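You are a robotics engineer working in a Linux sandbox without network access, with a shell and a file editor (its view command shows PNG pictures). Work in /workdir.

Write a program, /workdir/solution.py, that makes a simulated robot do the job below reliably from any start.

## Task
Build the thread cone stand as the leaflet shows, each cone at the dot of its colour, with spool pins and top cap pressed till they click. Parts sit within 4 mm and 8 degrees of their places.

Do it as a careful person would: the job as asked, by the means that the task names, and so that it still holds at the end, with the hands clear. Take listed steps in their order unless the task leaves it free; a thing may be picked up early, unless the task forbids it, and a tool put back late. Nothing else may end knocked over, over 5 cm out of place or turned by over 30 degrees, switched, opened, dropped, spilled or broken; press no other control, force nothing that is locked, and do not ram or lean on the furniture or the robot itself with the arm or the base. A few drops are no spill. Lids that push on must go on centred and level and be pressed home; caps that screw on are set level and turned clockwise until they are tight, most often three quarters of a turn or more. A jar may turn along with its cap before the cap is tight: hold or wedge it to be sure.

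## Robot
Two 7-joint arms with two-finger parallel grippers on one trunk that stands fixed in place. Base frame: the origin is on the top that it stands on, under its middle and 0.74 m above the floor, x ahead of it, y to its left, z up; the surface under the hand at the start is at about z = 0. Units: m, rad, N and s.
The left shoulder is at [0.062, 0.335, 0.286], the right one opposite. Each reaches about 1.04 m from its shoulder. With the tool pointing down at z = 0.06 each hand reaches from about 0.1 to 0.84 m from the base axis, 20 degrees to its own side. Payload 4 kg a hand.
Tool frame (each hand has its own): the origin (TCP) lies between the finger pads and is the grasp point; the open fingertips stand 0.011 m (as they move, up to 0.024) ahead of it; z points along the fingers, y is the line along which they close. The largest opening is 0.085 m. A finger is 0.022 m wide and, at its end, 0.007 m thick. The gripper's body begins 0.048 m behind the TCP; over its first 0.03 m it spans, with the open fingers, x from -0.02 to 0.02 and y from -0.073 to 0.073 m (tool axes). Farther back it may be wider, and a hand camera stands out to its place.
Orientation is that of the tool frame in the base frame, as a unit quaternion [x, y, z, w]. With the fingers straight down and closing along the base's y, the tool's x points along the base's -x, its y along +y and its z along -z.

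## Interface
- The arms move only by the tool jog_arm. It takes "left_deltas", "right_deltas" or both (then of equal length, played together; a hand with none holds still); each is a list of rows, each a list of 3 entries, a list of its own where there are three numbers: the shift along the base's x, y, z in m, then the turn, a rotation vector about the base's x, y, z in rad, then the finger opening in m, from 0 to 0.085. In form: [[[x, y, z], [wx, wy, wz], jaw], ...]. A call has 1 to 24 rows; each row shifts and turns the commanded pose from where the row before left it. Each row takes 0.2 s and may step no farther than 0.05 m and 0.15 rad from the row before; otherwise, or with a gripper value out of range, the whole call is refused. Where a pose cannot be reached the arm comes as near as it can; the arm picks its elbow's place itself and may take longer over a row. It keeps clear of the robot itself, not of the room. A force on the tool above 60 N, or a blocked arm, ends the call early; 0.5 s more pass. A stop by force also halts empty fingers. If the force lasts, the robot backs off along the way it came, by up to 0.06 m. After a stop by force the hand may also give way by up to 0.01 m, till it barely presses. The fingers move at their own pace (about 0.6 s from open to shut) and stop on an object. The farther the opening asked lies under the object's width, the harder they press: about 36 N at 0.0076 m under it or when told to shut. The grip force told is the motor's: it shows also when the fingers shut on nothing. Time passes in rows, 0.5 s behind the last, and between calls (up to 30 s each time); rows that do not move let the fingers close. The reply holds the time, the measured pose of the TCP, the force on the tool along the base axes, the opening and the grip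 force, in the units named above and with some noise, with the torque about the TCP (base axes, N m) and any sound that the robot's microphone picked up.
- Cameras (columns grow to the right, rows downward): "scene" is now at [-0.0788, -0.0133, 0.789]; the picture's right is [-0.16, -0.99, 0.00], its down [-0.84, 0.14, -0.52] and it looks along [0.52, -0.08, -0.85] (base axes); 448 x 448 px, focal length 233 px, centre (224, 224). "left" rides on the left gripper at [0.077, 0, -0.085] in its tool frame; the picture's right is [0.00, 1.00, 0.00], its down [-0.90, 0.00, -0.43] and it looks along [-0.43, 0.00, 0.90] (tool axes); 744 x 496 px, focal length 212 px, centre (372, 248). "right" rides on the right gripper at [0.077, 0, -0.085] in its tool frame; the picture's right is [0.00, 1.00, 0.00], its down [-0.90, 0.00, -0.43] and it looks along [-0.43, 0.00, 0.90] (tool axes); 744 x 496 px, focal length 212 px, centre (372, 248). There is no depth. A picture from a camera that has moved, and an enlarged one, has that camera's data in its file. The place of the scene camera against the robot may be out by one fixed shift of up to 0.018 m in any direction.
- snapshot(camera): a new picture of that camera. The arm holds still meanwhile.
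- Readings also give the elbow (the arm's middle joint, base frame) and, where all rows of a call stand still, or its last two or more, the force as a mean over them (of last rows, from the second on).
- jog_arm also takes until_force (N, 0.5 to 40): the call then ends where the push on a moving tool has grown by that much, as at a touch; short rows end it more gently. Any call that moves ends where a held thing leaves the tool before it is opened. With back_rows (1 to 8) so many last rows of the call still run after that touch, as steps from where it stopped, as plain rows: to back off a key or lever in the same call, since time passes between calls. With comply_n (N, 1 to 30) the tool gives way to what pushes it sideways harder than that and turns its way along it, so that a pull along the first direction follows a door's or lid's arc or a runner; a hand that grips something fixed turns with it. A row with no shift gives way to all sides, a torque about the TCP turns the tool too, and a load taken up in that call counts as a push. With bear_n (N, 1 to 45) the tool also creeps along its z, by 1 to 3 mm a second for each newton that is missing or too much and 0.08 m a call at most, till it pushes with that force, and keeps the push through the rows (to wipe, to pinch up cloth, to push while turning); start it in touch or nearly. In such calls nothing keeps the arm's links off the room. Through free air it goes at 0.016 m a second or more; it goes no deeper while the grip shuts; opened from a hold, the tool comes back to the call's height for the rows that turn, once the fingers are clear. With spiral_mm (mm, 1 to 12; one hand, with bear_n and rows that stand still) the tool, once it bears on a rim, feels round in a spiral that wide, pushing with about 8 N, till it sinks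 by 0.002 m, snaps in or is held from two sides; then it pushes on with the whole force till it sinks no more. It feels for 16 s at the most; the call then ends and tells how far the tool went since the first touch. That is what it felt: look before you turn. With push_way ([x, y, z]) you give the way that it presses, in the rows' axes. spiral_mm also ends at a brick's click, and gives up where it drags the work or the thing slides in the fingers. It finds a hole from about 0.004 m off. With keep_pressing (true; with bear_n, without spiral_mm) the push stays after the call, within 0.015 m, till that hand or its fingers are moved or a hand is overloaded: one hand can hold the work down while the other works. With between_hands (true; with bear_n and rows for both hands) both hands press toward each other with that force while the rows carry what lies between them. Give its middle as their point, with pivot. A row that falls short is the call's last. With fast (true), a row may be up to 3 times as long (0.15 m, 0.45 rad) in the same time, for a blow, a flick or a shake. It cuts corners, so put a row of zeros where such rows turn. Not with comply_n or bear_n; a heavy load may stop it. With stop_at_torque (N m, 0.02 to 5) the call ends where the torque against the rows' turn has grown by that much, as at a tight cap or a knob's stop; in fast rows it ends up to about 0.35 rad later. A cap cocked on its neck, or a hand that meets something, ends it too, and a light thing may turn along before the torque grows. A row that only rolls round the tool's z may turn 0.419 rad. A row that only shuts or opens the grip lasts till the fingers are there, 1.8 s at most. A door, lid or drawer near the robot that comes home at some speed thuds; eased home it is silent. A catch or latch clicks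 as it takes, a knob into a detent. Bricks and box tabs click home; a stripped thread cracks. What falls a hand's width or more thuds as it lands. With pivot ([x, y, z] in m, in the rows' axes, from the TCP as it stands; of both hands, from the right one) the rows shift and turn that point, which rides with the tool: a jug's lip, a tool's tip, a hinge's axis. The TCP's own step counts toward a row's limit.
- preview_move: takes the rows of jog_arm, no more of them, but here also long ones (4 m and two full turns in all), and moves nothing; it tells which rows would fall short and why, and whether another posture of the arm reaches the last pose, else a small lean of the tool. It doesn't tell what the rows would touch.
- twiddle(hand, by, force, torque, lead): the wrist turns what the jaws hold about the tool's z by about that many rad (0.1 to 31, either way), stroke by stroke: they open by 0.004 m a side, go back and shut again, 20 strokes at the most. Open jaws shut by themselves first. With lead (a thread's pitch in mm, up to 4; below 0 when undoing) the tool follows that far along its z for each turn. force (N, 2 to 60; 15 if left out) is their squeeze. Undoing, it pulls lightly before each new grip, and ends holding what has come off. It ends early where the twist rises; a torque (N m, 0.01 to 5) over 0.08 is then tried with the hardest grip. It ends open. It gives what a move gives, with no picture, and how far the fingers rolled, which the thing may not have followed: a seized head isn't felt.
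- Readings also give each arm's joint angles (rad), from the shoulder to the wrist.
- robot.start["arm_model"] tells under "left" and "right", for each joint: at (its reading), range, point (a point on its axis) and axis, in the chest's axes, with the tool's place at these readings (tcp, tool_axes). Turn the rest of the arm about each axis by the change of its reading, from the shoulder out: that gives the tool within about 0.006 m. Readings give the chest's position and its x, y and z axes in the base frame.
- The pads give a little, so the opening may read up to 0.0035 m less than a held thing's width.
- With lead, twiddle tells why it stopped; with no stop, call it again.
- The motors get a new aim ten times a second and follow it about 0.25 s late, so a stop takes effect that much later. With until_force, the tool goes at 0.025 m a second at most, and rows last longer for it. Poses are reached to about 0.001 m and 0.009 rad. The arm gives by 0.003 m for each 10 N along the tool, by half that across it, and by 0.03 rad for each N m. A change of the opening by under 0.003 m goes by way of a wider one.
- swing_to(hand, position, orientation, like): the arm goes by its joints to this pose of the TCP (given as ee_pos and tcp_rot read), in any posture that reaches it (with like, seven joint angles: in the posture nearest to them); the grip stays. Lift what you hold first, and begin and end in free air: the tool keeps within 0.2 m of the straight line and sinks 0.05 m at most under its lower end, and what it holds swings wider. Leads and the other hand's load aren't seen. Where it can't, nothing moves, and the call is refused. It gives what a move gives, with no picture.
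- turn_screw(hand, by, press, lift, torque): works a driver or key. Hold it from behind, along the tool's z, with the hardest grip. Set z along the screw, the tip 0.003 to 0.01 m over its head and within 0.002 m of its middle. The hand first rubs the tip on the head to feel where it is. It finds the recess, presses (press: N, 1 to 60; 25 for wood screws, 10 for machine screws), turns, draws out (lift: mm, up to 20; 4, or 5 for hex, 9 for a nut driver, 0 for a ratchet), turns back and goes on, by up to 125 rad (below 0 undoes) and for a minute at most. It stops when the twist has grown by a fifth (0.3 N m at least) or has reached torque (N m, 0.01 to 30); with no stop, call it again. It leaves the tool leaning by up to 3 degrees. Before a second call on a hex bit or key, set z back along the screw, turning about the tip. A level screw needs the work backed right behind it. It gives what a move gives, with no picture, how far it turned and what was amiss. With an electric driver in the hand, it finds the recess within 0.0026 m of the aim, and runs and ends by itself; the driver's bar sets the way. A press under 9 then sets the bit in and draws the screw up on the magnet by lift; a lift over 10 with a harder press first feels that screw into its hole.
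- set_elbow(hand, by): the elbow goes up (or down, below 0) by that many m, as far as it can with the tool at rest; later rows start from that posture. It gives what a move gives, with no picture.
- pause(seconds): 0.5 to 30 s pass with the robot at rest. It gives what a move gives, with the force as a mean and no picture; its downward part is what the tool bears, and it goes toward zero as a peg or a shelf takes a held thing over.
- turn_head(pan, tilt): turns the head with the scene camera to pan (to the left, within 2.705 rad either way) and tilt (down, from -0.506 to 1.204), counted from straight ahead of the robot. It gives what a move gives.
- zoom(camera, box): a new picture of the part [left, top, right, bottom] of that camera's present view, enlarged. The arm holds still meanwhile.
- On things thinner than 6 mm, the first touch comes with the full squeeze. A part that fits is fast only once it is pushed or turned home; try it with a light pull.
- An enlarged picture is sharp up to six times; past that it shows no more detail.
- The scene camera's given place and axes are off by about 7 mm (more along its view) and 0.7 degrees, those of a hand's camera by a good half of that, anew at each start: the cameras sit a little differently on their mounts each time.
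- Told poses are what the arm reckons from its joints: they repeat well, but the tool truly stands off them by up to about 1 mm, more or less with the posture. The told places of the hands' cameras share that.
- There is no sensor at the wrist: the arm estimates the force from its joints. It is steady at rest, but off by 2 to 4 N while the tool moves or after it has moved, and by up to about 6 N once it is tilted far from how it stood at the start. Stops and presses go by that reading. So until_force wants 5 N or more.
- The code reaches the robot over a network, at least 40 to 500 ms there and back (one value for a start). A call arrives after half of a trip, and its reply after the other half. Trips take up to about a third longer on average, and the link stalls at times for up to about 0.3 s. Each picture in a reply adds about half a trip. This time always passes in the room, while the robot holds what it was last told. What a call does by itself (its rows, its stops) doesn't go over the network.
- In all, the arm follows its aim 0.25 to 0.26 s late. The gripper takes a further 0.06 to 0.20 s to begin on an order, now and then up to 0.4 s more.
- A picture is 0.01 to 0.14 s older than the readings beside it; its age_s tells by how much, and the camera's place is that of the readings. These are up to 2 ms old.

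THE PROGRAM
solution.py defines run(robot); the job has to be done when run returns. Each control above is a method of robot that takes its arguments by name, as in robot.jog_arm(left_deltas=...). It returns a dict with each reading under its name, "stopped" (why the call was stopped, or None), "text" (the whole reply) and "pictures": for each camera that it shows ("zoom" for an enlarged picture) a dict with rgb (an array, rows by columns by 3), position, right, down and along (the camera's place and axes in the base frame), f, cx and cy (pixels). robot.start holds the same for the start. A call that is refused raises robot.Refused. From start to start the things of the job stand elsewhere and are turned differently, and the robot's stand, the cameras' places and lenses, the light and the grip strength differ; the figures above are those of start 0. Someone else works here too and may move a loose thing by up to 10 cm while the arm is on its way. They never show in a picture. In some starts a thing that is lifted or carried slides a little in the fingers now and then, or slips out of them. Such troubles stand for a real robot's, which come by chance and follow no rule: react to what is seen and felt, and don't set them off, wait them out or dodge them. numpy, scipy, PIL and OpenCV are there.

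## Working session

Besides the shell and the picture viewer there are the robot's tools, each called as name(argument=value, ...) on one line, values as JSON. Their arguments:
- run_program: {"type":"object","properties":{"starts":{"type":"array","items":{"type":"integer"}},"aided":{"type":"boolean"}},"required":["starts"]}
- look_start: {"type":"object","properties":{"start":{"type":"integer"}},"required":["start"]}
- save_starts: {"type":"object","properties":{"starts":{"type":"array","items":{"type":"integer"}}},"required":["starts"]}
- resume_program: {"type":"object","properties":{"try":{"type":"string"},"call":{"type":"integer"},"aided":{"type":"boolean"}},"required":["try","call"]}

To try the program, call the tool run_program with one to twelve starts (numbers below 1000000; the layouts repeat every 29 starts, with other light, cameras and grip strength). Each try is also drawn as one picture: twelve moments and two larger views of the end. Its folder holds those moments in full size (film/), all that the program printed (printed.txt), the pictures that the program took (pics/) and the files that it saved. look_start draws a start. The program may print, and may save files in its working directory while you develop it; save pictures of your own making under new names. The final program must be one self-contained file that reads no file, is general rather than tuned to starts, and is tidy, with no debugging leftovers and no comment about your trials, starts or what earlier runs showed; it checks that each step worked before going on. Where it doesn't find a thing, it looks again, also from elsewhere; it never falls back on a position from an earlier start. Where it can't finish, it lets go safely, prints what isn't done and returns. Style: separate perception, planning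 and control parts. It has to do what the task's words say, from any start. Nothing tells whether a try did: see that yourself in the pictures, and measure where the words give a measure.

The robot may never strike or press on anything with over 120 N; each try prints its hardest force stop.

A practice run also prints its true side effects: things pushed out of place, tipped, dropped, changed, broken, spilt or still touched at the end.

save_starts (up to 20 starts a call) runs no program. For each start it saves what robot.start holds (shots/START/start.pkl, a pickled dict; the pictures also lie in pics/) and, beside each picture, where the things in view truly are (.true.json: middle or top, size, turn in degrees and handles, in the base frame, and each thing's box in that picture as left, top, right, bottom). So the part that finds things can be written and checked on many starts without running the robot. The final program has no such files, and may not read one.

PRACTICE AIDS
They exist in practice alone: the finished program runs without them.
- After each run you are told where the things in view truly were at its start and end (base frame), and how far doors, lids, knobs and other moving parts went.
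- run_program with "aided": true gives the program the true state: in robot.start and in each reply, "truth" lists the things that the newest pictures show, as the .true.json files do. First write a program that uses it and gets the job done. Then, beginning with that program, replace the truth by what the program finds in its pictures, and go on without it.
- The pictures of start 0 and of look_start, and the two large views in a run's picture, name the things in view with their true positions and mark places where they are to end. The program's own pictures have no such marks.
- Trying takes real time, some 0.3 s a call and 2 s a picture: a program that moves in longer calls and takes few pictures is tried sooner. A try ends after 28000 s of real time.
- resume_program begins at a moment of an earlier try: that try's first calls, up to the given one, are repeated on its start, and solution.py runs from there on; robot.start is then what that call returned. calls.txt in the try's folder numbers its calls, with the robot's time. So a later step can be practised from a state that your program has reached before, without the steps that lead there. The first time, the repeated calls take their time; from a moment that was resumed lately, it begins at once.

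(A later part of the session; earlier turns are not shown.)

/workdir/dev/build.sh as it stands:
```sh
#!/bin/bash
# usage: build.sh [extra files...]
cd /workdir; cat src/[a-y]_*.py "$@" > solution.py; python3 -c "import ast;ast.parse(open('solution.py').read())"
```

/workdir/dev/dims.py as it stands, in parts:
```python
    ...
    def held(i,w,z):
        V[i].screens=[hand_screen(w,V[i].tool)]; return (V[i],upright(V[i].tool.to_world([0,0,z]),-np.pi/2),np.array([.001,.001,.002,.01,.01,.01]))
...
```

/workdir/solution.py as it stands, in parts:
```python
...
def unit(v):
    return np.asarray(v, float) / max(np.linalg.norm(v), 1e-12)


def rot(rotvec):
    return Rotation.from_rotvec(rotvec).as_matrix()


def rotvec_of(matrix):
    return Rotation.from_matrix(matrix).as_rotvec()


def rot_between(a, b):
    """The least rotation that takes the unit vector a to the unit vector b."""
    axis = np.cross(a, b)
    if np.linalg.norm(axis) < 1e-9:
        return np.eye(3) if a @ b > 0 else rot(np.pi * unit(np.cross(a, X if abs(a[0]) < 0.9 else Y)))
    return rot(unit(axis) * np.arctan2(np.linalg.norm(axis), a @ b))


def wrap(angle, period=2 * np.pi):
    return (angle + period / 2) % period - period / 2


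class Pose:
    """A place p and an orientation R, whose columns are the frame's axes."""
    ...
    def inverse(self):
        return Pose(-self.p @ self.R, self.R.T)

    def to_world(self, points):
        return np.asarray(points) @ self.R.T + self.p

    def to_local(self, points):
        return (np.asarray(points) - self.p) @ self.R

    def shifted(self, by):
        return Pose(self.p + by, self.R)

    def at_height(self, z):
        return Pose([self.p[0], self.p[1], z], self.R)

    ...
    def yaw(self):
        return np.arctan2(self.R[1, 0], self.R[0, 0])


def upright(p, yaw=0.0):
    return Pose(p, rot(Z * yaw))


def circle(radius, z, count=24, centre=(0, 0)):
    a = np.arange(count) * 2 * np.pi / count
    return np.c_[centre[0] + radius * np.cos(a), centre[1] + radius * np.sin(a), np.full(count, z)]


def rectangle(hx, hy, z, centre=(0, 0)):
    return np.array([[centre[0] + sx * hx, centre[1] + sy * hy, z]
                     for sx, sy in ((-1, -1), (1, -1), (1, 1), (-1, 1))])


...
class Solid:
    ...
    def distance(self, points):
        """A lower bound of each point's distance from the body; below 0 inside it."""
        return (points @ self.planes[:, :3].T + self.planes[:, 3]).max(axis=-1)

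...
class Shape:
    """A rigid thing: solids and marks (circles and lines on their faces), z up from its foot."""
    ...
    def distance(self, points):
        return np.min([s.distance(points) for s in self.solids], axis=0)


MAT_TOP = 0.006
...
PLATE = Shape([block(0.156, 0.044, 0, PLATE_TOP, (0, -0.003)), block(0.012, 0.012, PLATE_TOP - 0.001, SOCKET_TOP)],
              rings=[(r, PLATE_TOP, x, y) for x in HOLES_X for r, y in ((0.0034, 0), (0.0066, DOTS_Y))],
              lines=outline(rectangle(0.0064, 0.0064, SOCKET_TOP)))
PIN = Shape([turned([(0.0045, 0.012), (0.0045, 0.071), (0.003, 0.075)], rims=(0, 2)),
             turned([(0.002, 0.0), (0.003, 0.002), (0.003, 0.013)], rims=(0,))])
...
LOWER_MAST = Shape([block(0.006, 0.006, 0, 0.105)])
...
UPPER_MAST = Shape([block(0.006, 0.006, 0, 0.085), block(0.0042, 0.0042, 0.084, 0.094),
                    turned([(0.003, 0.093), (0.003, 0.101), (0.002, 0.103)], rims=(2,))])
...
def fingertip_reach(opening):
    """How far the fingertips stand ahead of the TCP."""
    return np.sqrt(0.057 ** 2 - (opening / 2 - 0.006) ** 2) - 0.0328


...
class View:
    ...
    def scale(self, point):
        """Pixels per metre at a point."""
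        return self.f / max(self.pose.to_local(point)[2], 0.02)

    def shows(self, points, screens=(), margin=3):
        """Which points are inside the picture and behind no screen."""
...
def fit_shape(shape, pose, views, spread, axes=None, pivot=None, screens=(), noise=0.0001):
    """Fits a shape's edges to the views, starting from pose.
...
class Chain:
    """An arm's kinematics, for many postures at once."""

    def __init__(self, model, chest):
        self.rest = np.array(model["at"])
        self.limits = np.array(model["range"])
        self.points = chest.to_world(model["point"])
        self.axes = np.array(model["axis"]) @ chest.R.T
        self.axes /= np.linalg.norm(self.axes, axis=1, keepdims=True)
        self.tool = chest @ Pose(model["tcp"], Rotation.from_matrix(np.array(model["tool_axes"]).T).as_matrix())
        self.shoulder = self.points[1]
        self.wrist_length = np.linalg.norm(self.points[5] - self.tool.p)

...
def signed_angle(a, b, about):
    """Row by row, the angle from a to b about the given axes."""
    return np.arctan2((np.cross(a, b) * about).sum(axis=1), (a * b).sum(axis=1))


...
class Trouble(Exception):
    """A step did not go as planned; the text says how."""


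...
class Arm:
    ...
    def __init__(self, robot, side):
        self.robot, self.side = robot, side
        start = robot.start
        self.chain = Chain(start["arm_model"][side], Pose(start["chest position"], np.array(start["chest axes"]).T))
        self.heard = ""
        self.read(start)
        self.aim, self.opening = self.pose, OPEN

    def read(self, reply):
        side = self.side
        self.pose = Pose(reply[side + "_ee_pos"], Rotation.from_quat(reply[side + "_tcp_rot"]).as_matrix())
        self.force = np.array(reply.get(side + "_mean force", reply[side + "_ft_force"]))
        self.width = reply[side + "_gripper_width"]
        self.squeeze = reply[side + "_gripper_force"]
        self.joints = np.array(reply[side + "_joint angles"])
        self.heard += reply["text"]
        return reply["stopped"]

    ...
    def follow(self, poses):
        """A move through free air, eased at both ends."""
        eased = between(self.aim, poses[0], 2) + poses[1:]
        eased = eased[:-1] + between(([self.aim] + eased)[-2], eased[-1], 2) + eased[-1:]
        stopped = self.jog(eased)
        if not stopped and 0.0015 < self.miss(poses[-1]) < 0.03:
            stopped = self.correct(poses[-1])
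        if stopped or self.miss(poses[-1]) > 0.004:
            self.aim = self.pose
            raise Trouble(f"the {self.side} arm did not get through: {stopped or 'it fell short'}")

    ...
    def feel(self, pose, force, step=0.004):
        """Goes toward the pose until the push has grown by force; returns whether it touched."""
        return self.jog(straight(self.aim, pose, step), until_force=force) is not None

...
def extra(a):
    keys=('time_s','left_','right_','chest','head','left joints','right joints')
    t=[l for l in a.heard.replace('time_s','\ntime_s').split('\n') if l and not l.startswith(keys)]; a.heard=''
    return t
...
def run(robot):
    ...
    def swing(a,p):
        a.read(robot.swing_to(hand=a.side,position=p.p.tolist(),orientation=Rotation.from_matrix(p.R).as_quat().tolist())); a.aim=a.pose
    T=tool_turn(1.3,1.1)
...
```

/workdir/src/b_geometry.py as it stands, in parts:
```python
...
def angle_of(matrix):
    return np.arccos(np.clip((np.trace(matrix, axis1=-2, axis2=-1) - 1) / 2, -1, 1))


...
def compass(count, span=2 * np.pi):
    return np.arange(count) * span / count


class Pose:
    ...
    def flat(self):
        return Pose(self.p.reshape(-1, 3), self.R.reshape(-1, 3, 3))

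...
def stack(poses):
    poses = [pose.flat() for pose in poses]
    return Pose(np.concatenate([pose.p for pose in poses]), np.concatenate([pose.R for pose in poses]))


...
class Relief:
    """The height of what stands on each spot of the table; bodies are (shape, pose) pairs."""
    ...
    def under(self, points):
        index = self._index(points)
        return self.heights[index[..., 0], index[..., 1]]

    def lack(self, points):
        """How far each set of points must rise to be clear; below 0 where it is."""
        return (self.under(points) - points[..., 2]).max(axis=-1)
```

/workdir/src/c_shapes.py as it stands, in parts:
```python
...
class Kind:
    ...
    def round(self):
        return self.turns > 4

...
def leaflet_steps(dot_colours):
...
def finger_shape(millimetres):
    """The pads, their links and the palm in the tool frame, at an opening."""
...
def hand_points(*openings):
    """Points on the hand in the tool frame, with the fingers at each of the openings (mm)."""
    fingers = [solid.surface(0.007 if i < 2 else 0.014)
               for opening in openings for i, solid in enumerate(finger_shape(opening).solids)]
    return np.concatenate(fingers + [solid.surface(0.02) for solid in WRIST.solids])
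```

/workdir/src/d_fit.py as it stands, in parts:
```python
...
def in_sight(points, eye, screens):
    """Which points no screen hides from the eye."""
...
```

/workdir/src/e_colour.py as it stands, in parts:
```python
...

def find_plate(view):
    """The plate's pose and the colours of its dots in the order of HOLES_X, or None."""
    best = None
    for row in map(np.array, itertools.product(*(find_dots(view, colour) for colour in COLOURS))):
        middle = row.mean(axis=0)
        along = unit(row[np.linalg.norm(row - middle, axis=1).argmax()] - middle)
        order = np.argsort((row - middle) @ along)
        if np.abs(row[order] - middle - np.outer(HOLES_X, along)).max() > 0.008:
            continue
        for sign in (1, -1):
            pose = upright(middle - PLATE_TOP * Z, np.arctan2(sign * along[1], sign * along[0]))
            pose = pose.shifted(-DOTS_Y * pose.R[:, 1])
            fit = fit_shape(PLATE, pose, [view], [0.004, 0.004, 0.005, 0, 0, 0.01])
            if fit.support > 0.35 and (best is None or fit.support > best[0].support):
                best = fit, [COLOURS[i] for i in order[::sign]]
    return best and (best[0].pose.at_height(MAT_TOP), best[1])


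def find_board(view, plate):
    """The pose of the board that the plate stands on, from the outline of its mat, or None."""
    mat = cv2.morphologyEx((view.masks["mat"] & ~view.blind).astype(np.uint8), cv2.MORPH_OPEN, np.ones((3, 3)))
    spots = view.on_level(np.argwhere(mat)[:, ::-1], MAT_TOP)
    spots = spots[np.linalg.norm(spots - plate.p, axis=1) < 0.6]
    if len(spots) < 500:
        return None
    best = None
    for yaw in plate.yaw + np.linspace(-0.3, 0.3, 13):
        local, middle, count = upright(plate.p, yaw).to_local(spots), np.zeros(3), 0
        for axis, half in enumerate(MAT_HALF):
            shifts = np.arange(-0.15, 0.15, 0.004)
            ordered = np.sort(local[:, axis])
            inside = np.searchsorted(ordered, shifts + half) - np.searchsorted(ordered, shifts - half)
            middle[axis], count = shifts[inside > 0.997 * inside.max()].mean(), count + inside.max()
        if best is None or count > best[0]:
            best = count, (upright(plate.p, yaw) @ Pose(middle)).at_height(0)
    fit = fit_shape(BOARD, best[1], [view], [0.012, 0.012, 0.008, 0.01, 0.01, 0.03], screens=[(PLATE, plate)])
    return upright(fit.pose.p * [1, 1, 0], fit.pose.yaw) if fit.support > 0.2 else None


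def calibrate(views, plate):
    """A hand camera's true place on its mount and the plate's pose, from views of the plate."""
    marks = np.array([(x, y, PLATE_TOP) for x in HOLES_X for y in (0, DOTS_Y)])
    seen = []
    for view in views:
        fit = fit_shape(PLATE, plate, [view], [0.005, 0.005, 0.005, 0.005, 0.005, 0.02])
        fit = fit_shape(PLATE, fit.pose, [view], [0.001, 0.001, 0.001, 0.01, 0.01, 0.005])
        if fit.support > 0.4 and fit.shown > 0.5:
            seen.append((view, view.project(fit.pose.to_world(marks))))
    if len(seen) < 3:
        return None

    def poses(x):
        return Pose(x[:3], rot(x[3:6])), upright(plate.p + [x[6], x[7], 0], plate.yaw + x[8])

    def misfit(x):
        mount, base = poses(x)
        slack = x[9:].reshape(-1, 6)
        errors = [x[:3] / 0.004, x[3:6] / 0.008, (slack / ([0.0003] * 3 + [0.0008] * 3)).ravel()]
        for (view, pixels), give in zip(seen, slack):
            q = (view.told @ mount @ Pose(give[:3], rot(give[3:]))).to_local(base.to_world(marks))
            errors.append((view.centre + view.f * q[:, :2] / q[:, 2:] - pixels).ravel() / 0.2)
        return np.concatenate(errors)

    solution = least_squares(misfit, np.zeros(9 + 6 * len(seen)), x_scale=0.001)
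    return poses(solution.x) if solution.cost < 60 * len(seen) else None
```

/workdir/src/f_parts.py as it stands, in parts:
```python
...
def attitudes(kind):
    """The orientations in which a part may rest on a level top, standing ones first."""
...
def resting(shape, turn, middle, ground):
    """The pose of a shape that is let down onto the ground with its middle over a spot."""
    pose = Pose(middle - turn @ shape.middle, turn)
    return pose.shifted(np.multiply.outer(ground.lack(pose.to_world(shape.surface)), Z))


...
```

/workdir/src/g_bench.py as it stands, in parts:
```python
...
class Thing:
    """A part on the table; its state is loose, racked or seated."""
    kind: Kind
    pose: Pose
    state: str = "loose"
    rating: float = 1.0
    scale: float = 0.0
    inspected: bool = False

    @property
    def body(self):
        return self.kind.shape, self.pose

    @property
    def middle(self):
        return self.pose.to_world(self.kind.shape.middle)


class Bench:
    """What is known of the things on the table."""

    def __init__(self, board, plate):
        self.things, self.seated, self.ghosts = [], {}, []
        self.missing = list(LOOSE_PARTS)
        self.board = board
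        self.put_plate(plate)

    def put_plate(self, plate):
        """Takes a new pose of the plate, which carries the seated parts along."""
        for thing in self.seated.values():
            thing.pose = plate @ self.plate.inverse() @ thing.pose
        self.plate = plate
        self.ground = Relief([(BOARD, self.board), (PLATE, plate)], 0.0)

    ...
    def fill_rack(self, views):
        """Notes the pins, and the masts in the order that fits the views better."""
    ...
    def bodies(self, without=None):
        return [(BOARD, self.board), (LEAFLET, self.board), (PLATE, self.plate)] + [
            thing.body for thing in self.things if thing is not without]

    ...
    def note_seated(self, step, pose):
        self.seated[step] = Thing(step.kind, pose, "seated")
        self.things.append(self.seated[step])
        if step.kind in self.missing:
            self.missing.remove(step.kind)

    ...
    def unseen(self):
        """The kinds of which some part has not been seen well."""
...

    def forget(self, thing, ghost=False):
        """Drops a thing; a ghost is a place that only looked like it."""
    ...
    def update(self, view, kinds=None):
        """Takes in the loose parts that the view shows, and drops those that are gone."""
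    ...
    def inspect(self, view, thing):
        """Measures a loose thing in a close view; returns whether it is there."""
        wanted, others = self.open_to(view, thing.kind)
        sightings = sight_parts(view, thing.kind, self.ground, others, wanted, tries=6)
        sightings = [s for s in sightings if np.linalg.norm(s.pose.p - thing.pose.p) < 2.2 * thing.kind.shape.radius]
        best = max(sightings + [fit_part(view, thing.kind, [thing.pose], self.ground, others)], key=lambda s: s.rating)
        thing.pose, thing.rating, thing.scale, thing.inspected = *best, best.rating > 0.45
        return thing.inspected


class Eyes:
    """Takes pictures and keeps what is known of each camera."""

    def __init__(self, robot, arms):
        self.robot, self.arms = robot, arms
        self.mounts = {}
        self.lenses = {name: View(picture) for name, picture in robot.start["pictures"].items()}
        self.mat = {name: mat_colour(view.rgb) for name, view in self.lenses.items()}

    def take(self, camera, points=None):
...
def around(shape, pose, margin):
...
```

```bash
cd /workdir && cat > src/h_chain.py <<'E'
# ======================================================================================
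# Planning
# ======================================================================================

DOWN = np.diag([-1.0, 1.0, -1.0])
CAMERA = Pose([0.077, 0, -0.0843], rot(-0.4452 * Y) @ rot(np.pi / 2 * Z))


class Chain:
    """An arm's kinematics, for many postures at once."""

    def __init__(self, model, chest):
        self.rest = np.array(model["at"])
        self.limits = np.array(model["range"])
        self.points = chest.to_world(model["point"])
        self.axes = unit(np.array(model["axis"]) @ chest.R.T)
        self.tool = chest @ Pose(model["tcp"], Rotation.from_matrix(np.array(model["tool_axes"]).T).as_matrix())
        self.shoulder = self.points[1]
        self.wrist_length = np.linalg.norm(self.points[5] - self.tool.p)

    def forward(self, q):
        """For rows of joint angles: the tool's poses, and the joints' points and axes."""
        R, p = np.tile(np.eye(3), (len(q), 1, 1)), np.zeros((len(q), 3))
        points, axes = [], []
        for point, axis, angle in zip(self.points, self.axes, (q - self.rest).T):
            points.append(p + R @ point)
            axes.append(R @ axis)
            R = R @ rot(np.outer(angle, axis))
            p = points[-1] - R @ point
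        return Pose(p, R) @ self.tool, np.stack(points, 1), np.stack(axes, 1)

    def links(self, joints):
        """The column, upper arm and forearm at a posture, in the base frame."""
        shoulder, elbow, wrist = self.forward(joints[None])[1][0, [1, 3, 5]]
        return Shape([rod(shoulder * [1, 1, 0], shoulder, 0.052), rod(shoulder, elbow, 0.075), rod(elbow, wrist, 0.06)])

    def wrist_offset(self, tools):
        return tools.p - self.wrist_length * tools.axis - self.shoulder

    def solve(self, tools):
        """Elbow-up joint angles for the tool's poses, whether they are reached, and the joints' points.

        The last joint comes back within half a turn of 0 and is not held against its limit.
        """
        wrist = self.wrist_offset(tools)
        span = np.linalg.norm(wrist, axis=1)
        upper, fore = np.linalg.norm(self.points[[3, 5]] - self.points[[1, 3]], axis=1)
        bend = np.arccos(np.clip((span ** 2 - upper ** 2 - fore ** 2) / (2 * upper * fore), -1, 0.98))
        q = np.zeros((len(span), 7))
        q[:, 0] = np.arctan2(wrist[:, 1], wrist[:, 0]) * self.axes[0, 2]
        q[:, 1] = np.arccos(wrist[:, 2] / span) - np.arctan2(fore * np.sin(bend), upper + fore * np.cos(bend))
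        q[:, 3] = bend
        _, _, axes = self.forward(q)
        forearm = axes[:, 4] * np.sign(self.axes[4] @ (self.points[5] - self.points[3]))
        q[:, 5] = np.arccos(np.clip((forearm * tools.axis).sum(axis=1), -1, 1))
        q[:, 4] = signed_angle(axes[:, 5], np.cross(forearm, tools.axis), axes[:, 4])
        now, _, axes = self.forward(q)
        q[:, 6] = signed_angle(now.R[:, :, 0], tools.R[:, :, 0], axes[:, 6])
        free = [0, 1, 3, 4, 5, 6]
        for _ in range(4):
            now, points, axes = self.forward(q)
            error = np.c_[tools.p - now.p, 0.3 * rotvec_of(tools.R @ now.R.swapaxes(1, 2))]
            gain = np.concatenate([np.cross(axes, now.p[:, None] - points), 0.3 * axes], axis=2)[:, free]
            step = np.linalg.solve(gain @ gain.swapaxes(1, 2) + 1e-5 * np.eye(6), gain @ error[..., None])
            q[:, free] += step[..., 0].clip(-0.3, 0.3)
        q[:, 6] = wrap(q[:, 6])
        inside = (q[:, :6] > self.limits[:6, 0] + 0.04) & (q[:, :6] < self.limits[:6, 1] - 0.04)
        reached = (np.abs(error).max(axis=1) < 0.002) & inside.all(axis=1)
        return q, reached & (q[:, 3] > 0.3) & (q[:, 5] > 0.15) & (np.abs(q[:, 4]) < 2.0), points


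def signed_angle(a, b, about):
    """Row by row, the angle from a to b about the given axes."""
    return np.arctan2((np.cross(a, b) * about).sum(axis=1), (a * b).sum(axis=1))


def strain(q):
    """What postures cost for being near a stretched or folded arm, a straight wrist or a joint's limit."""
    excess = np.c_[0.75 - q[:, 3], 3 * (q[:, 3] - 2.35), 1.5 * (0.55 - q[:, 5]), 2 * (q[:, 5] - 1.8),
                   0.6 * (np.abs(q[:, 4]) - 1.0), np.abs(q[:, 6]) - 2.3].clip(0)
    return np.where(np.abs(q[:, 6]) < 2.85, 8 * (excess ** 2).sum(axis=1), np.inf)


def straight(a, b, step=0.04, windings=0):
    """The poses after a up to b, a row apart: the tool's z swings the short way, and it rolls about that."""
    swing = rot_between(a.axis, b.axis)
    roll = Pose(R=(swing @ a.R).T @ b.R).yaw + 2 * np.pi * windings
    count = int(np.ceil(max(np.linalg.norm(b.p - a.p) / step, np.hypot(roll, angle_of(swing)) / 0.14, 0.01)))
    t = np.arange(1, count + 1)[:, None] / count
    return Pose(a.p + t * (b.p - a.p), rot(t * rotvec_of(swing)) @ a.R @ rot(t * roll * Z))


E
cat > src/i_plan.py <<'E'
OPEN = 0.085
HOVER = 0.06
GRASP_PLAY, RELEASE_PLAY = 0.02, 0.012

# A way to move a part: the arm takes it at the tool pose grasp, where the part's pose in the
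# tool's frame is held.
Transfer = namedtuple("Transfer", "cost arm grasp held")


@dataclass
class Load:
    """A part in the fingers, with its pose in the tool's frame and the width that they read."""
    kind: Kind
    held: Pose
    width: float

    @property
    def points(self):
        return self.held.to_world(self.kind.shape.surface)


def millimetres(length):
    return round(min(length, OPEN) * 1000)


@functools.lru_cache(maxsize=None)
def holds(kind):
    """The ways to hold a part, as (cost, pitch, the tool's pose in the part's frame), cheapest first."""
    tip = fingertip_reach(kind.width)
    zone = np.outer(np.arange(*kind.zone, 0.0005), Z)
    enough = min(0.017, 0.8 * np.ptp(kind.zone))
    found = []
    for pitch in np.radians([0] + [side * a for a in (12, 24, 35, 45, 55, 70, 90, 115, 135) for side in (1, -1)]):
        turn = rot(-Y * pitch) @ DOWN
        for depth, aside in itertools.product((0.012, 0.007, 0.0033, 0.001, -0.002, -0.0045, -0.0065),
                                              (0, -0.006, 0.006) if abs(pitch) > 0.3 else (0,)):
            hold = Pose(kind.grip * Z + turn @ [aside, 0, depth - tip], turn)
            x, _, z = hold.to_local(zone).T
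            covered = 0.0005 * ((np.abs(x) < 0.0105) & (z < tip - 0.0005) & (z > tip - 0.036)).sum()
            if covered >= 0.004:
                cost = 3 * min(pitch ** 2, 1.5 * abs(pitch)) + 3 * (1 - min(covered / enough, 1)) ** 2
                found.append((cost + 40 * abs(aside) + 10 * (0.012 - depth) + 0.1 * (pitch < 0), pitch, hold))
    return sorted(found, key=lambda entry: entry[0])


def hovering(tools):
    """The poses from which the tool comes down: above it, in the plane between the fingers."""
    closing = tools.R[..., 1]
    return tools.shifted(HOVER * unit(Z - closing * closing[..., 2:]))


def parked(arm):
    return Pose([0.24, 0.6 * np.sign(arm.chain.shoulder[1]), 0.34], rot(Z * np.sign(arm.chain.shoulder[1])) @ DOWN)


class Planner:
    """Chooses poses and paths in the room as the bench has it, leaving out the thing to be taken."""

    def __init__(self, bench, without=None):
        self.bench = bench
        self.bodies = bench.bodies(without)
        self.trunk = [(POST, Pose()), (COLUMNS, Pose())]

    @functools.cached_property
    def near(self):
        return [(Relief(self.bodies + self.trunk, margin), margin, price)
                for margin, price in ((0.0025, np.inf), (0.007, 2.0), (0.016, 0.7))]

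    @functools.cached_property
    def sky(self):
        return Relief(self.bodies, 0.022, TALLEST)

    @functools.cached_property
    def wide(self):
        return Relief(self.bodies + self.trunk[:1], 0.065)

    def crowding(self, tools, points):
        """What tool poses cost for bringing the points (tool frame) near other things."""
        world = tools.to_world(points)
        world[..., 2] -= 0.004 * (points[:, 2] < -0.025)
        return sum(np.where(relief.lack(world) > margin - 0.0012, price, 0) for relief, margin, price in self.near)

    def reached(self, arm, tools):
        """The arm's postures at the tool poses, and which of them it can take with its links clear."""
        q, reached, joints = arm.chain.solve(tools)
        shares = np.linspace(0, 1, 6)[:, None]
        links = [joints[:, None, a] + shares * (joints[:, None, b] - joints[:, None, a]) for a, b in ((1, 3), (3, 5))]
        return q, reached & (self.wide.lack(np.concatenate(links, axis=1)) < 0)

    def effort(self, arm, tools, rise=0.0):
        """What tool poses cost the arm, if it must also reach them from higher by rise."""
        q, reached = self.reached(arm, stack([tools, tools.shifted(rise * Z)]))
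        cost = np.where(reached, strain(q), np.inf).reshape(2, -1).max(axis=0)
        return cost + 0.06 * np.abs(q[:len(cost), 6] - arm.joints[6])

    def transfers(self, thing, goals, arms, limit):
        """The ways to take the thing to one of the goal poses that cost less than limit, cheapest first."""
        kind = thing.kind
        sources = thing.pose @ kind.symmetries
        shut = millimetres(kind.width)
        taking, leaving = (hand_points(shut, millimetres(kind.width + play)) for play in (GRASP_PLAY, RELEASE_PLAY))
        found, efforts = [], {}
        for own, pitch, hold in holds(kind):
            if own > limit:
                break
            grasps, places = sources @ hold, goals @ hold
            if (pitch, arms[0]) not in efforts:
                for arm in arms:
                    efforts[pitch, arm] = (self.effort(arm, grasps, 0.1) + 0.4 * arm.resting,
                                           self.effort(arm, places, 0.1))
            able = [arm for arm in arms if sum(e.min() for e in efforts[pitch, arm]) + own < limit]
            if not able:
                continue
            take = own + self.crowding(grasps, taking) + 0.5 * (np.pi - grasps.tilt) + 6 * grasps.R[:, 2, 1] ** 2
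            leave = self.crowding(places, leaving) if take.min() < limit else np.inf
            for arm in able:
                cost = take + efforts[pitch, arm][0] + (leave + efforts[pitch, arm][1]).min()
                found += [Transfer(cost[i], arm, grasps[i], hold.inverse()) for i in np.flatnonzero(cost < limit)]
            if found:
                limit = min(limit, min(way.cost for way in found) + 2.5)
        return varied(sorted(found, key=lambda way: way.cost))

    def placings(self, arm, load, goals):
        """Those of the goal poses at which the arm can leave its load, best first."""
        tools = goals @ load.held.inverse()
        cost = self.effort(arm, tools, 0.1)
        cost += self.crowding(tools, hand_points(millimetres(load.width), millimetres(load.width + RELEASE_PLAY)))
        return [goals[i] for i in cheapest(cost, 4)]

    def peeks(self, arm, load, goal, step):
        """Tool poses near the goal from which the camera sees both the load and where it goes in."""
        offsets = np.concatenate([circle(r, step.entry + up, 8) for r, up in ((0.016, 0.016), (0.034, 0.022))])
        parts = goal.shifted(offsets)
        tools = parts @ load.held.inverse()
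        target = self.bench.target(step)
        mouth = np.concatenate([circle(r, step.entry + 0.001, 8) + goal.p for r in (0.005, 0.012)])
        others = [t.body for t in self.bench.seated.values() if t.pose is not target[1]]
        cost = self.effort(arm, tools) + 25 * np.linalg.norm(offsets[:, :2], axis=1)
        cost += self.crowding(tools, np.r_[hand_points(millimetres(load.width)), load.points])
        for i in np.flatnonzero(np.isfinite(cost)):
            screens = others + [(load.kind.shape, parts[i]), (finger_shape(millimetres(load.width)), tools[i])]
            cost[i] += 5 * (1 - in_sight(mouth, (tools[i] @ CAMERA).p, screens).mean())
        return [tools[i] for i in cheapest(cost, 4)]

    def viewpoints(self, arm, points, distance, near, unlike=()):
        """Tool poses from which the camera sees the points, best first: close to the pose near, and
        turned and moved away from those in unlike."""
        middle = points.mean(axis=0)
        outward = unit(np.cross(middle - arm.chain.shoulder, Z))
        turns = (rot(np.outer((0, 0.4, 0.8, -0.4), outward))[:, None] @ rot(np.outer(compass(12), Z)) @ DOWN).reshape(-1, 3, 3)
        ways = unit(np.concatenate([[Z], circle(0.35, 1, 6), circle(0.8, 1, 8)]))
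        eyes = middle + np.concatenate([ways * distance * more for more in (1, 1.25)])
        hidden = np.array([1 - in_sight(points, eye, self.bodies + self.trunk).mean() for eye in eyes])
        cost = 6 * hidden + 2 * (1 - unit(eyes - middle)[:, 2]) + 6 * np.linalg.norm(eyes - middle, axis=1)
        tools = Pose(eyes[:, None] - turns @ CAMERA.p, turns).flat()
        local = (tools @ CAMERA).inverse().to_world(points)
        across, down = (local[..., :2] / np.maximum(local[..., 2:], 1e-3)).transpose(2, 0, 1)
        cost = np.repeat(cost, len(turns)) + 6 * ((np.abs(across) > 1.2) | (down < -0.95) | (down > 0.08)).mean(axis=1)
        cost += 0.3 * angle_of(tools.R @ near.R.T) + np.linalg.norm(tools.p - near.p, axis=1)
        for other in unlike:
            cost += 2 * (1.7 - angle_of(tools.R @ other.R.T)).clip(0)
            cost += 12 * (0.14 - np.linalg.norm(tools.p - other.p, axis=1)).clip(0)
        best = cheapest(cost, 500)
        tools, hand = tools[best], hand_points(millimetres(arm.width))
        cost = cost[best] + self.effort(arm, tools) + 2 * self.crowding(tools, hand)
        cost[self.sky.lack(tools.to_world(hand)) > 0] = np.inf
        return [tools[i] for i in cheapest(cost, 6)]

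    def free_spots(self, thing, arms):
        """A few level, free places that the arms reach with ease."""
        grid = np.stack(np.meshgrid(np.arange(0.15, 0.7, 0.02), np.arange(-0.45, 0.45, 0.02), 0), -1).reshape(-1, 3)
        pads = grid[:, None] + np.concatenate([circle(r, 0, 16) for r in (0.02, thing.kind.shape.radius + 0.012)])
        level = np.ptp(self.bench.ground.under(pads), axis=1) < 0.001
        grid[:, 2] = self.bench.ground.under(grid)
        spans = np.array([np.linalg.norm((grid - arm.chain.shoulder)[:, :2], axis=1) for arm in arms])
        cost = 20 * (np.abs(spans - 0.47) - 0.1).clip(0).sum(axis=0) + np.linalg.norm(grid - self.bench.plate.p, axis=1)
        relief, margin, _ = self.near[-1]
        for radius, price in ((0.03, np.inf), (0.055, 2.0), (0.08, 0.7)):
            cost += np.where(relief.lack(grid[:, None] + circle(radius, 0.008, 24)) > margin, price, 0)
        cost[~level | (grid[:, 2] > MAT_TOP + 0.001)] = np.inf
        spots = []
        for i in cheapest(cost, len(cost)):
            if len(spots) < 3 and all(np.linalg.norm(grid[i] - spot) > 0.12 for spot in spots):
                spots.append(grid[i])
        return spots

    def routes(self, arm, goal, load=None):
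        """Paths from the arm's pose to the goal that are in reach and clear, the simplest first."""
        start = arm.aim
        points = hand_points(millimetres(arm.width), millimetres(arm.opening if load is None else load.width))
        points = points if load is None else np.r_[points, load.points]
        short = straight(start, goal, 0.005)
        if len(short.p) < 13 and (self.crowding(short, points) < 2).all() and self._feasible(arm, short):
            yield straight(start, goal)
        inner = [self._drawn_in(arm, pose) for pose in (start, goal)]
        trunk = Relief(self.trunk, 0.004)
        for a, b in ((start, goal), inner, (inner[0], Pose(inner[0].p, goal.R)), (Pose(inner[1].p, start.R), inner[1])):
            for windings in (0, 1, -1):
                path = stack([start, straight(start, a, 0.03), straight(a, b, 0.03, windings), straight(b, goal, 0.03)])
                heights = path.p[:, 2] + maximum_filter1d(self.sky.lack(path.to_world(points)).clip(0), 3)
                heights = np.minimum(np.maximum.accumulate(heights), np.maximum.accumulate(heights[::-1])[::-1])
                path = stack([path.at_height(heights), goal])
                if (trunk.lack(path.to_world(points)) < 0.003).all() and self._feasible(arm, path):
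                    yield path

    def _feasible(self, arm, path):
        q, reached = self.reached(arm, path)
        roll = np.unwrap(np.r_[arm.joints[6], q[:, 6]])
        return reached[len(q) // 4:].all() and abs(roll[-1]) < np.pi and np.abs(roll).max() < max(3.0, abs(roll[1]) + 0.2)

    @staticmethod
    def _drawn_in(arm, tool):
        """The pose shifted so that the wrist is at an easy distance, toward the arm's own side of the post."""
        wrist = arm.chain.wrist_offset(tool) * [1, 1, 0]
        side = np.sign(arm.chain.shoulder[1])
        bearing = side * max(side * np.arctan2(wrist[1], wrist[0]), -0.8)
        span = np.clip(np.linalg.norm(wrist), 0.38, 0.5)
        return tool.shifted(span * np.array([np.cos(bearing), np.sin(bearing), 0]) - wrist)


def cheapest(cost, count):
    order = np.argsort(cost)[:count]
    return order[np.isfinite(cost[order])]


def varied(transfers, count=10):
    """The first transfers that differ clearly from each other."""
    kept = []
    for way in transfers:
        if len(kept) < count and all(way.arm is not old.arm or angle_of(way.grasp.R @ old.grasp.R.T) > 0.35 for old in kept):
            kept.append(way)
    return kept


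E
cat > src/m_control.py <<'E'
# ======================================================================================
# Control
# ======================================================================================

class Trouble(Exception):
    """A step did not go as planned; the text says how."""


class Arm:
    """One arm; aim is the commanded pose of its tool, and load what it holds."""

    def __init__(self, robot, side):
        self.robot, self.side = robot, side
        start = robot.start
        self.chain = Chain(start["arm_model"][side], Pose(start["chest position"], np.array(start["chest axes"]).T))
        self.clicked, self.resting, self.load = False, False, None
        self._read(start)
        self.aim, self.opening = self.pose, OPEN

    def _read(self, reply):
        side = self.side
        self.pose = Pose(reply[side + "_ee_pos"], Rotation.from_quat(reply[side + "_tcp_rot"]).as_matrix())
        self.width = reply[side + "_gripper_width"]
        self.joints = np.array(reply[side + "_joint angles"])
        sounds = " ".join(line for line in reply["text"].splitlines() if line.startswith("heard"))
        self.clicked = self.clicked or "snap" in sounds or "click" in sounds
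        return reply["stopped"]

    def _rows(self, poses):
        before = stack([self.aim, poses[:-1]])
        turns = rotvec_of(poses.R @ before.R.swapaxes(1, 2))
        return {self.side + "_deltas": [[shift.tolist(), turn.tolist(), self.opening]
                                        for shift, turn in zip(poses.p - before.p, turns)]}

    def jog(self, poses, **how):
        """Runs through the poses, one to a row; returns why the arm stopped early, or None."""
        self.resting = False
        for part in np.array_split(np.arange(len(poses.p)), -(-len(poses.p) // 24)):
            stopped = self._read(self.robot.jog_arm(**self._rows(poses[part]), **how))
            self.aim = poses[part[-1]]
            if stopped:
                self.aim = Pose(self.pose.p, self.aim.R if how else self.pose.R)
            if self.load and self.width < 0.4 * self.load.width:
                raise Trouble(f"the {self.load.kind.name} slipped out of the fingers")
            if stopped:
                return stopped
        return None

    def can_follow(self, path):
        picked = np.unique(np.linspace(0, len(path.p) - 1, 24).round().astype(int))
        try:
            return "every row is in reach" in self.robot.preview_move(**self._rows(path[picked]))["text"]
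        except self.robot.Refused:
            return False

    def follow(self, path):
        """A move through free air along the path, eased at its end."""
        stops = stack([self.aim, path])
        legs = [straight(stops[i], stops[i + 1], 0.045) for i in range(len(path.p))]
        rows = stack([leg for i, leg in enumerate(legs) if gap(stops[i], stops[i + 1]) > 1e-6] + [path[-1]])
        stopped = self.jog(rows)
        if not stopped and 0.0015 < gap(self.pose, self.aim) < 0.03:
            self.aim = self.pose
            stopped = self.jog(stack([straight(self.aim, path[-1]), path[-1]]))
        if stopped or gap(self.pose, path[-1]) > 0.004:
            self.aim = self.pose
            raise Trouble(f"the {self.side} arm did not get through: {stopped or 'it fell short'}")
        self.aim = self.aim.shifted(0.4 * (self.pose.p - self.aim.p))

    def go(self, pose, step=0.03):
        self.follow(straight(self.aim, pose, step))

    def feel(self, pose, force, step=0.004):
        """Goes toward the pose until the push has grown by force; returns whether it touched."""
        return self.jog(straight(self.aim, pose, step), until_force=force) is not None

    def grip(self, opening):
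        self.opening = float(np.clip(opening, 0, OPEN))
        self.jog(stack([self.aim] * 2))

    def release(self):
        load, self.load = self.load, None
        self.grip(load.width + RELEASE_PLAY)

    def raise_elbow(self):
        self._read(self.robot.set_elbow(hand=self.side, by=0.15))
        self.aim = self.pose


def gap(a, b):
    """How far two poses differ, as a length."""
    return max(np.linalg.norm(a.p - b.p), 0.15 * np.linalg.norm(rotvec_of(a.R @ b.R.T)))


E
cat > src/p_job.py <<'E'
# ======================================================================================
# The job
# ======================================================================================

class Builder:
    """Surveys the table and carries out the leaflet's steps, checking each."""

    def __init__(self, robot):
        self.robot = robot
        self.arms = [Arm(robot, side) for side in ("left", "right")]
        self.eyes = Eyes(robot, {arm.side: arm for arm in self.arms})
        self.bench, self.steps = None, []

    # ---- moving about

    def travel(self, arm, goals, then=None):
        """Moves to the first of the goals that has a clear route and returns its number. then gives,
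        for a goal's number, a pose that must be in reach from there."""
        for other in self.arms:
            if other is not arm:
                self.park(other)
        planner = Planner(self.bench)
        for retry in (False, True):
            for number, goal in enumerate(goals):
                for path in itertools.islice(planner.routes(arm, goal, arm.load), 3):
                    if arm.can_follow(stack([path, then(number)]) if then else path):
                        arm.follow(path)
                        return number
            if goals and not retry:
                arm.raise_elbow()
        raise Trouble(f"the {arm.side} arm finds no way")

    def park(self, arm):
        if not arm.resting:
            path = next(filter(arm.can_follow, Planner(self.bench).routes(arm, parked(arm), arm.load)), None)
            if path is None:
                raise Trouble(f"the {arm.side} arm finds no way back")
            arm.follow(path)
            arm.resting = True

    def look_at(self, arm, points, distance, near=None, unlike=(), without=None):
        planner = Planner(self.bench, without)
        self.travel(arm, planner.viewpoints(arm, points, distance, near or arm.aim, unlike))

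    def nearer_arm(self, point):
        return min(self.arms, key=lambda arm: np.linalg.norm(point - arm.chain.shoulder) + 0.1 * arm.resting)

    # ---- finding things

    def survey(self):
        for arm in self.arms:
            arm.go(arm.aim.at_height(max(arm.aim.p[2], parked(arm).p[2])))
            arm.go(parked(arm), 0.04)
            arm.raise_elbow()
            arm.resting = True
        views, plate, colours, board = self.find_stand()
        self.bench = Bench(upright(board.p * [1, 1, 0], board.yaw), plate)
        self.steps = leaflet_steps(colours)
        close = self.calibrate(self.nearer_arm(plate.p))
        guess = self.bench.plate @ plate.inverse() @ self.bench.board
        self.bench.board = fit_shape(BOARD, guess, close, [0.004, 0.004, 0, 0, 0, 0.01],
                                     screens=[(PLATE, self.bench.plate)]).pose
        self.bench.put_plate(self.bench.plate)
        self.bench.fill_rack(close)
        self.eyes.mounts["scene"] = views[0].told.inverse() @ self.bench.board @ board.inverse() @ views[0].told
        for view in views:
            view.pose = view.told @ self.eyes.mounts["scene"]
        for view in views[1:] + close:
            self.bench.update(view)
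        self.search(lambda: not self.bench.unseen(), seen=views[1:] + close, limit=8)

    def find_stand(self):
        """Scene views, with the plate, its dots' colours and the board as the scene camera has them."""
        for pan, tilt in ((0, 1.05), (0.3, 0.95), (-0.3, 0.95)):
            self.robot.turn_head(pan=pan, tilt=tilt)
            views = self.scene_views()
            for plate, colours in filter(None, map(find_plate, views[1:])):
                board = find_board(views[0], plate)
                if board:
                    spread = [0.002, 0.002, 0.004, 0.005, 0.005, 0.005]
                    return views, plate, colours, fit_shape(BOARD, board, views, spread, screens=[(PLATE, plate)]).pose
        raise Trouble("the base plate on its board is not to be seen")

    def scene_views(self):
        """The scene camera's whole view, then enlarged parts that cover the table."""
        return [self.eyes.take("scene")] + [self.eyes.take("scene", rectangle(0.25, 0.27, 0.03, (x, y)))
                                            for y in (0, -0.33, 0.33) for x in (0.5, 0.2, 0.85)]

    def calibrate(self, arm):
        """Measures a hand camera's place on its mount, and the plate with it; returns wide views."""
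        poses, zooms, wide = [], [], []
        for _ in range(6):
            self.look_at(arm, self.bench.plate.to_world(PLATE.corners[4:8]), 0.3, unlike=poses)
            poses.append(arm.pose)
            zooms.append(self.eyes.take(arm.side, around(PLATE, self.bench.plate, 0.035)))
            wide.append(self.eyes.take(arm.side))
            found = find_plate(zooms[0]) or find_plate(zooms[-1])
            result = calibrate(zooms, found[0] if found else self.bench.plate) if len(zooms) >= 3 else None
            if result:
                self.eyes.mounts[arm.side] = result[0]
                self.bench.put_plate(result[1])
                for view in wide:
                    view.pose = view.told @ result[0]
                return wide
        raise Trouble(f"the {arm.side} camera cannot make out the plate")

    def search(self, found, start=None, seen=(), limit=16, kinds=None):
        """Looks over the table from the hands, first at start and at what the views in seen hide, until found."""
        local = np.stack(np.meshgrid(np.arange(-0.5, 0.51, 0.04), np.arange(-0.4, 0.2, 0.04), 0.02), -1).reshape(-1, 3)
        spots = self.bench.board.to_world(local)
        spots = spots[(spots[:, 0] > 0.02) & (spots[:, 0] < 1.03)]
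        spots = spots[(POST.distance(spots) > 0.02) & (COLUMNS.distance(spots) > 0.02)]
        rank = np.linalg.norm(spots - (self.bench.board.p if start is None else start), axis=1)
        rank += np.any([view.shows(spots, self.bench.bodies()) for view in seen], axis=0)
        spots = spots[np.argsort(rank)]
        for _ in range(limit):
            if found() or not len(spots):
                break
            arm = self.nearer_arm(spots[0])
            try:
                self.look_at(arm, circle(0.04, 0, 8) + spots[0], 0.27)
            except Trouble:
                spots = spots[np.linalg.norm(spots - spots[0], axis=1) > 0.05]
                continue
            view = self.eyes.take(arm.side)
            self.bench.update(view, kinds)
            spots = spots[1:][~(view.shows(spots[1:], self.bench.bodies(), 20) & (view.scale(spots[1:]) > 550))]
        return found()

    # ---- taking a part

    def choose(self, step):
        """A thing for the step, with the ways to take it and whether they lead straight to its seat."""
        if not self.search(lambda: self.bench.free(step.kind), start=self.lost_at, kinds=[step.kind]):
            raise Trouble(f"no {step.kind.name} is to be found")
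        seat = self.bench.seat(step)
        things = sorted(self.bench.free(step.kind),
                        key=lambda t: np.linalg.norm(t.middle - seat.p) - 0.3 * (t.rating > 0.55) - t.inspected)
        for direct, limit in ((True, 6), (False, 16), (True, 16)):
            for thing in things:
                planner = Planner(self.bench, thing)
                for goals in [seat @ step.kind.symmetries] if direct else self.resting_places(planner, thing):
                    ways = planner.transfers(thing, goals, self.arms, limit)
                    if ways:
                        return thing, ways, None if direct else goals
        self.bench.forget(things[0], ghost=not things[0].inspected)
        raise Trouble(f"the {step.kind.name} cannot be taken where it is")

    def resting_places(self, planner, thing):
        """Poses at which a part may be set down for a better grip: standing, or else on its side."""
        kind = thing.kind
        if kind.slim or thing.staged > 2:
            return []
        spots = planner.free_spots(thing, self.arms)
        standing = [upright(spot, self.bench.plate.yaw) @ kind.symmetries for spot in spots]
        turns = attitudes(kind)[np.abs(attitudes(kind)[:, 2, 2]) < 0.5]
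        lying = [resting(kind.shape, turns, spot, self.bench.ground) for spot in spots if thing.pose.tilt > 2.3 and len(turns)]
        return [stack(goals) for goals in (standing, lying) if goals]

    def fetch(self, step):
        """Picks up a part for the step in a grip that suits its seat; returns the arm that has it."""
        for _ in range(12):
            thing, ways, stage = self.choose(step)
            arm = ways[0].arm
            if arm.side not in self.eyes.mounts:
                self.calibrate(arm)
            elif not thing.inspected:
                self.inspect(arm, thing, hovering(ways[0].grasp))
            elif self.take(thing, [way for way in ways if way.arm is arm]):
                if stage is None:
                    return arm
                self.set_down(arm, stage, thing.staged + 1)
        raise Trouble(f"the {step.kind.name} was not picked up")

    def inspect(self, arm, thing, near):
        """Measures a loose thing from close by, and forgets it if it is not there."""
        shape, tried = thing.kind.shape, []
        while len(tried) < 2 and thing in self.bench.things and not thing.inspected:
            self.look_at(arm, thing.pose.to_world(shape.corners), 0.22 + 0.3 * shape.radius, near, tried, thing)
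            tried.append(arm.pose)
            self.bench.update(self.eyes.take(arm.side), self.bench.missing + [thing.kind])
            if thing in self.bench.things:
                self.bench.inspect(self.eyes.take(arm.side, around(*thing.body, 0.025)), thing)
        if thing in self.bench.things and not thing.inspected:
            self.bench.forget(thing, ghost=True)

    def take(self, thing, ways):
        """Grips the thing in the first way that works out; returns False if it has to be looked at anew."""
        arm, kind = ways[0].arm, thing.kind
        arm.opening = min(OPEN, kind.width + GRASP_PLAY)
        way = ways[self.travel(arm, [hovering(way.grasp) for way in ways], lambda i: ways[i].grasp)]
        view = self.eyes.take(arm.side, around(*thing.body, 0.012))
        fit = refit(view, thing, self.bench.bodies(thing))
        if fit.support < 0.3 or np.linalg.norm(fit.pose.to_world(kind.shape.middle) - thing.middle) > 0.006:
            thing.state, thing.inspected = "loose", False
            return False
        grasp = fit.pose @ thing.pose.inverse() @ way.grasp
        arm.go(hovering(grasp).shifted(0.3 * (grasp.p - hovering(grasp).p)))
        for force in (7, 9):
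            touched = arm.feel(grasp, force) and gap(arm.pose, grasp) > 0.003
            if not touched:
                break
        tool = arm.pose
        if not touched:
            arm.grip(0)
        if touched or not -0.005 < arm.width - kind.width < 0.007:
            arm.grip(kind.width + GRASP_PLAY)
            arm.go(hovering(grasp))
            thing.state, thing.inspected = "loose", False
            return False
        self.bench.forget(thing)
        slip = (tool.inverse() @ grasp).p * [1, 0, 1]
        arm.load = Load(kind, way.held.shifted(slip), arm.width)
        arm.go(arm.aim.shifted(0.03 * Z), 0.01)
        return True

    def set_down(self, arm, goals, staged):
        """Leaves the load at one of the goal poses, to be taken again."""
        load = arm.load
        places = Planner(self.bench).placings(arm, load, goals)
        tools = [place @ load.held.inverse() for place in places]
        number = self.travel(arm, [tool.shifted(0.04 * Z) for tool in tools], lambda i: tools[i])
        self.measure_load(arm, self.eyes.take(arm.side, around(load.kind.shape, arm.pose @ load.held, 0.02)))
        tool = places[number] @ load.held.inverse()
        arm.go(tool.shifted(0.015 * Z))
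        for _ in range(3):
            if not arm.feel(tool.shifted(-0.006 * Z), 5, 0.002) or arm.pose.p[2] < tool.p[2] + 0.004:
                break
        arm.release()
        self.bench.things.append(Thing(load.kind, places[number], scale=1000, staged=staged))
        arm.go(hovering(arm.aim))

    # ---- putting a part in

    def measure_load(self, arm, view):
        """Fits the load's pose in the fingers; returns whether it was made out."""
        load, fits = arm.load, []
        pivot = arm.pose.to_world(0.012 * Z)
        for spread in ([0.0008, 0.0005, 0.0015, 0.004, 0.015, 0.006], [0.002, 0.0005, 0.006, 0.004, 0.08, 0.02]):
            fits.append(fit_shape(load.kind.shape, arm.pose @ load.held, [view], spread, arm.pose.R, pivot))
        fit = fits[fits[1].support > fits[0].support + 0.05]
        if fit.support > 0.3:
            load.held = arm.pose.inverse() @ fit.pose
        return fit.support > 0.3

    def sight_in(self, arm, step):
        """Brings the load near its seat and measures both; returns the pose that the load must take."""
        load = arm.load
        for _ in range(4):
            planner = Planner(self.bench)
            ways = [(goal, peek) for goal in planner.placings(arm, load, self.bench.seat(step) @ step.kind.symmetries)
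                    for peek in planner.peeks(arm, load, goal, step)[:2]]
            goal = ways[self.travel(arm, [peek for _, peek in ways], lambda i: ways[i][0] @ load.held.inverse())][0]
            mouth, before = goal.p + step.entry * Z, load.held
            view = self.eyes.take(arm.side, np.r_[around(load.kind.shape, arm.pose @ load.held, 0.012),
                                                  circle(0.02, 0, 8) + mouth])
            if not self.measure_load(arm, view) or gap(before, load.held) > 0.008:
                continue
            shape, pose = self.bench.target(step)
            screens = [(load.kind.shape, arm.pose @ load.held)] + [t.body for t in self.bench.things if t.pose is not pose]
            fit = fit_shape(shape, pose, [view], [0.0018, 0.0018, 0, 0.004, 0.004, 0.006], pivot=mouth, screens=screens)
            if fit.support > 0.3:
                return goal.shifted(((fit.pose @ pose.inverse()).to_world(mouth) - mouth) * [1, 1, 0])
        raise Trouble(f"the seat of the {step.kind.name} was not made out")

    def slide_in(self, arm, step, goal):
        """Lowers the load onto its seat, feeling round the mouth if it stands on the rim; returns
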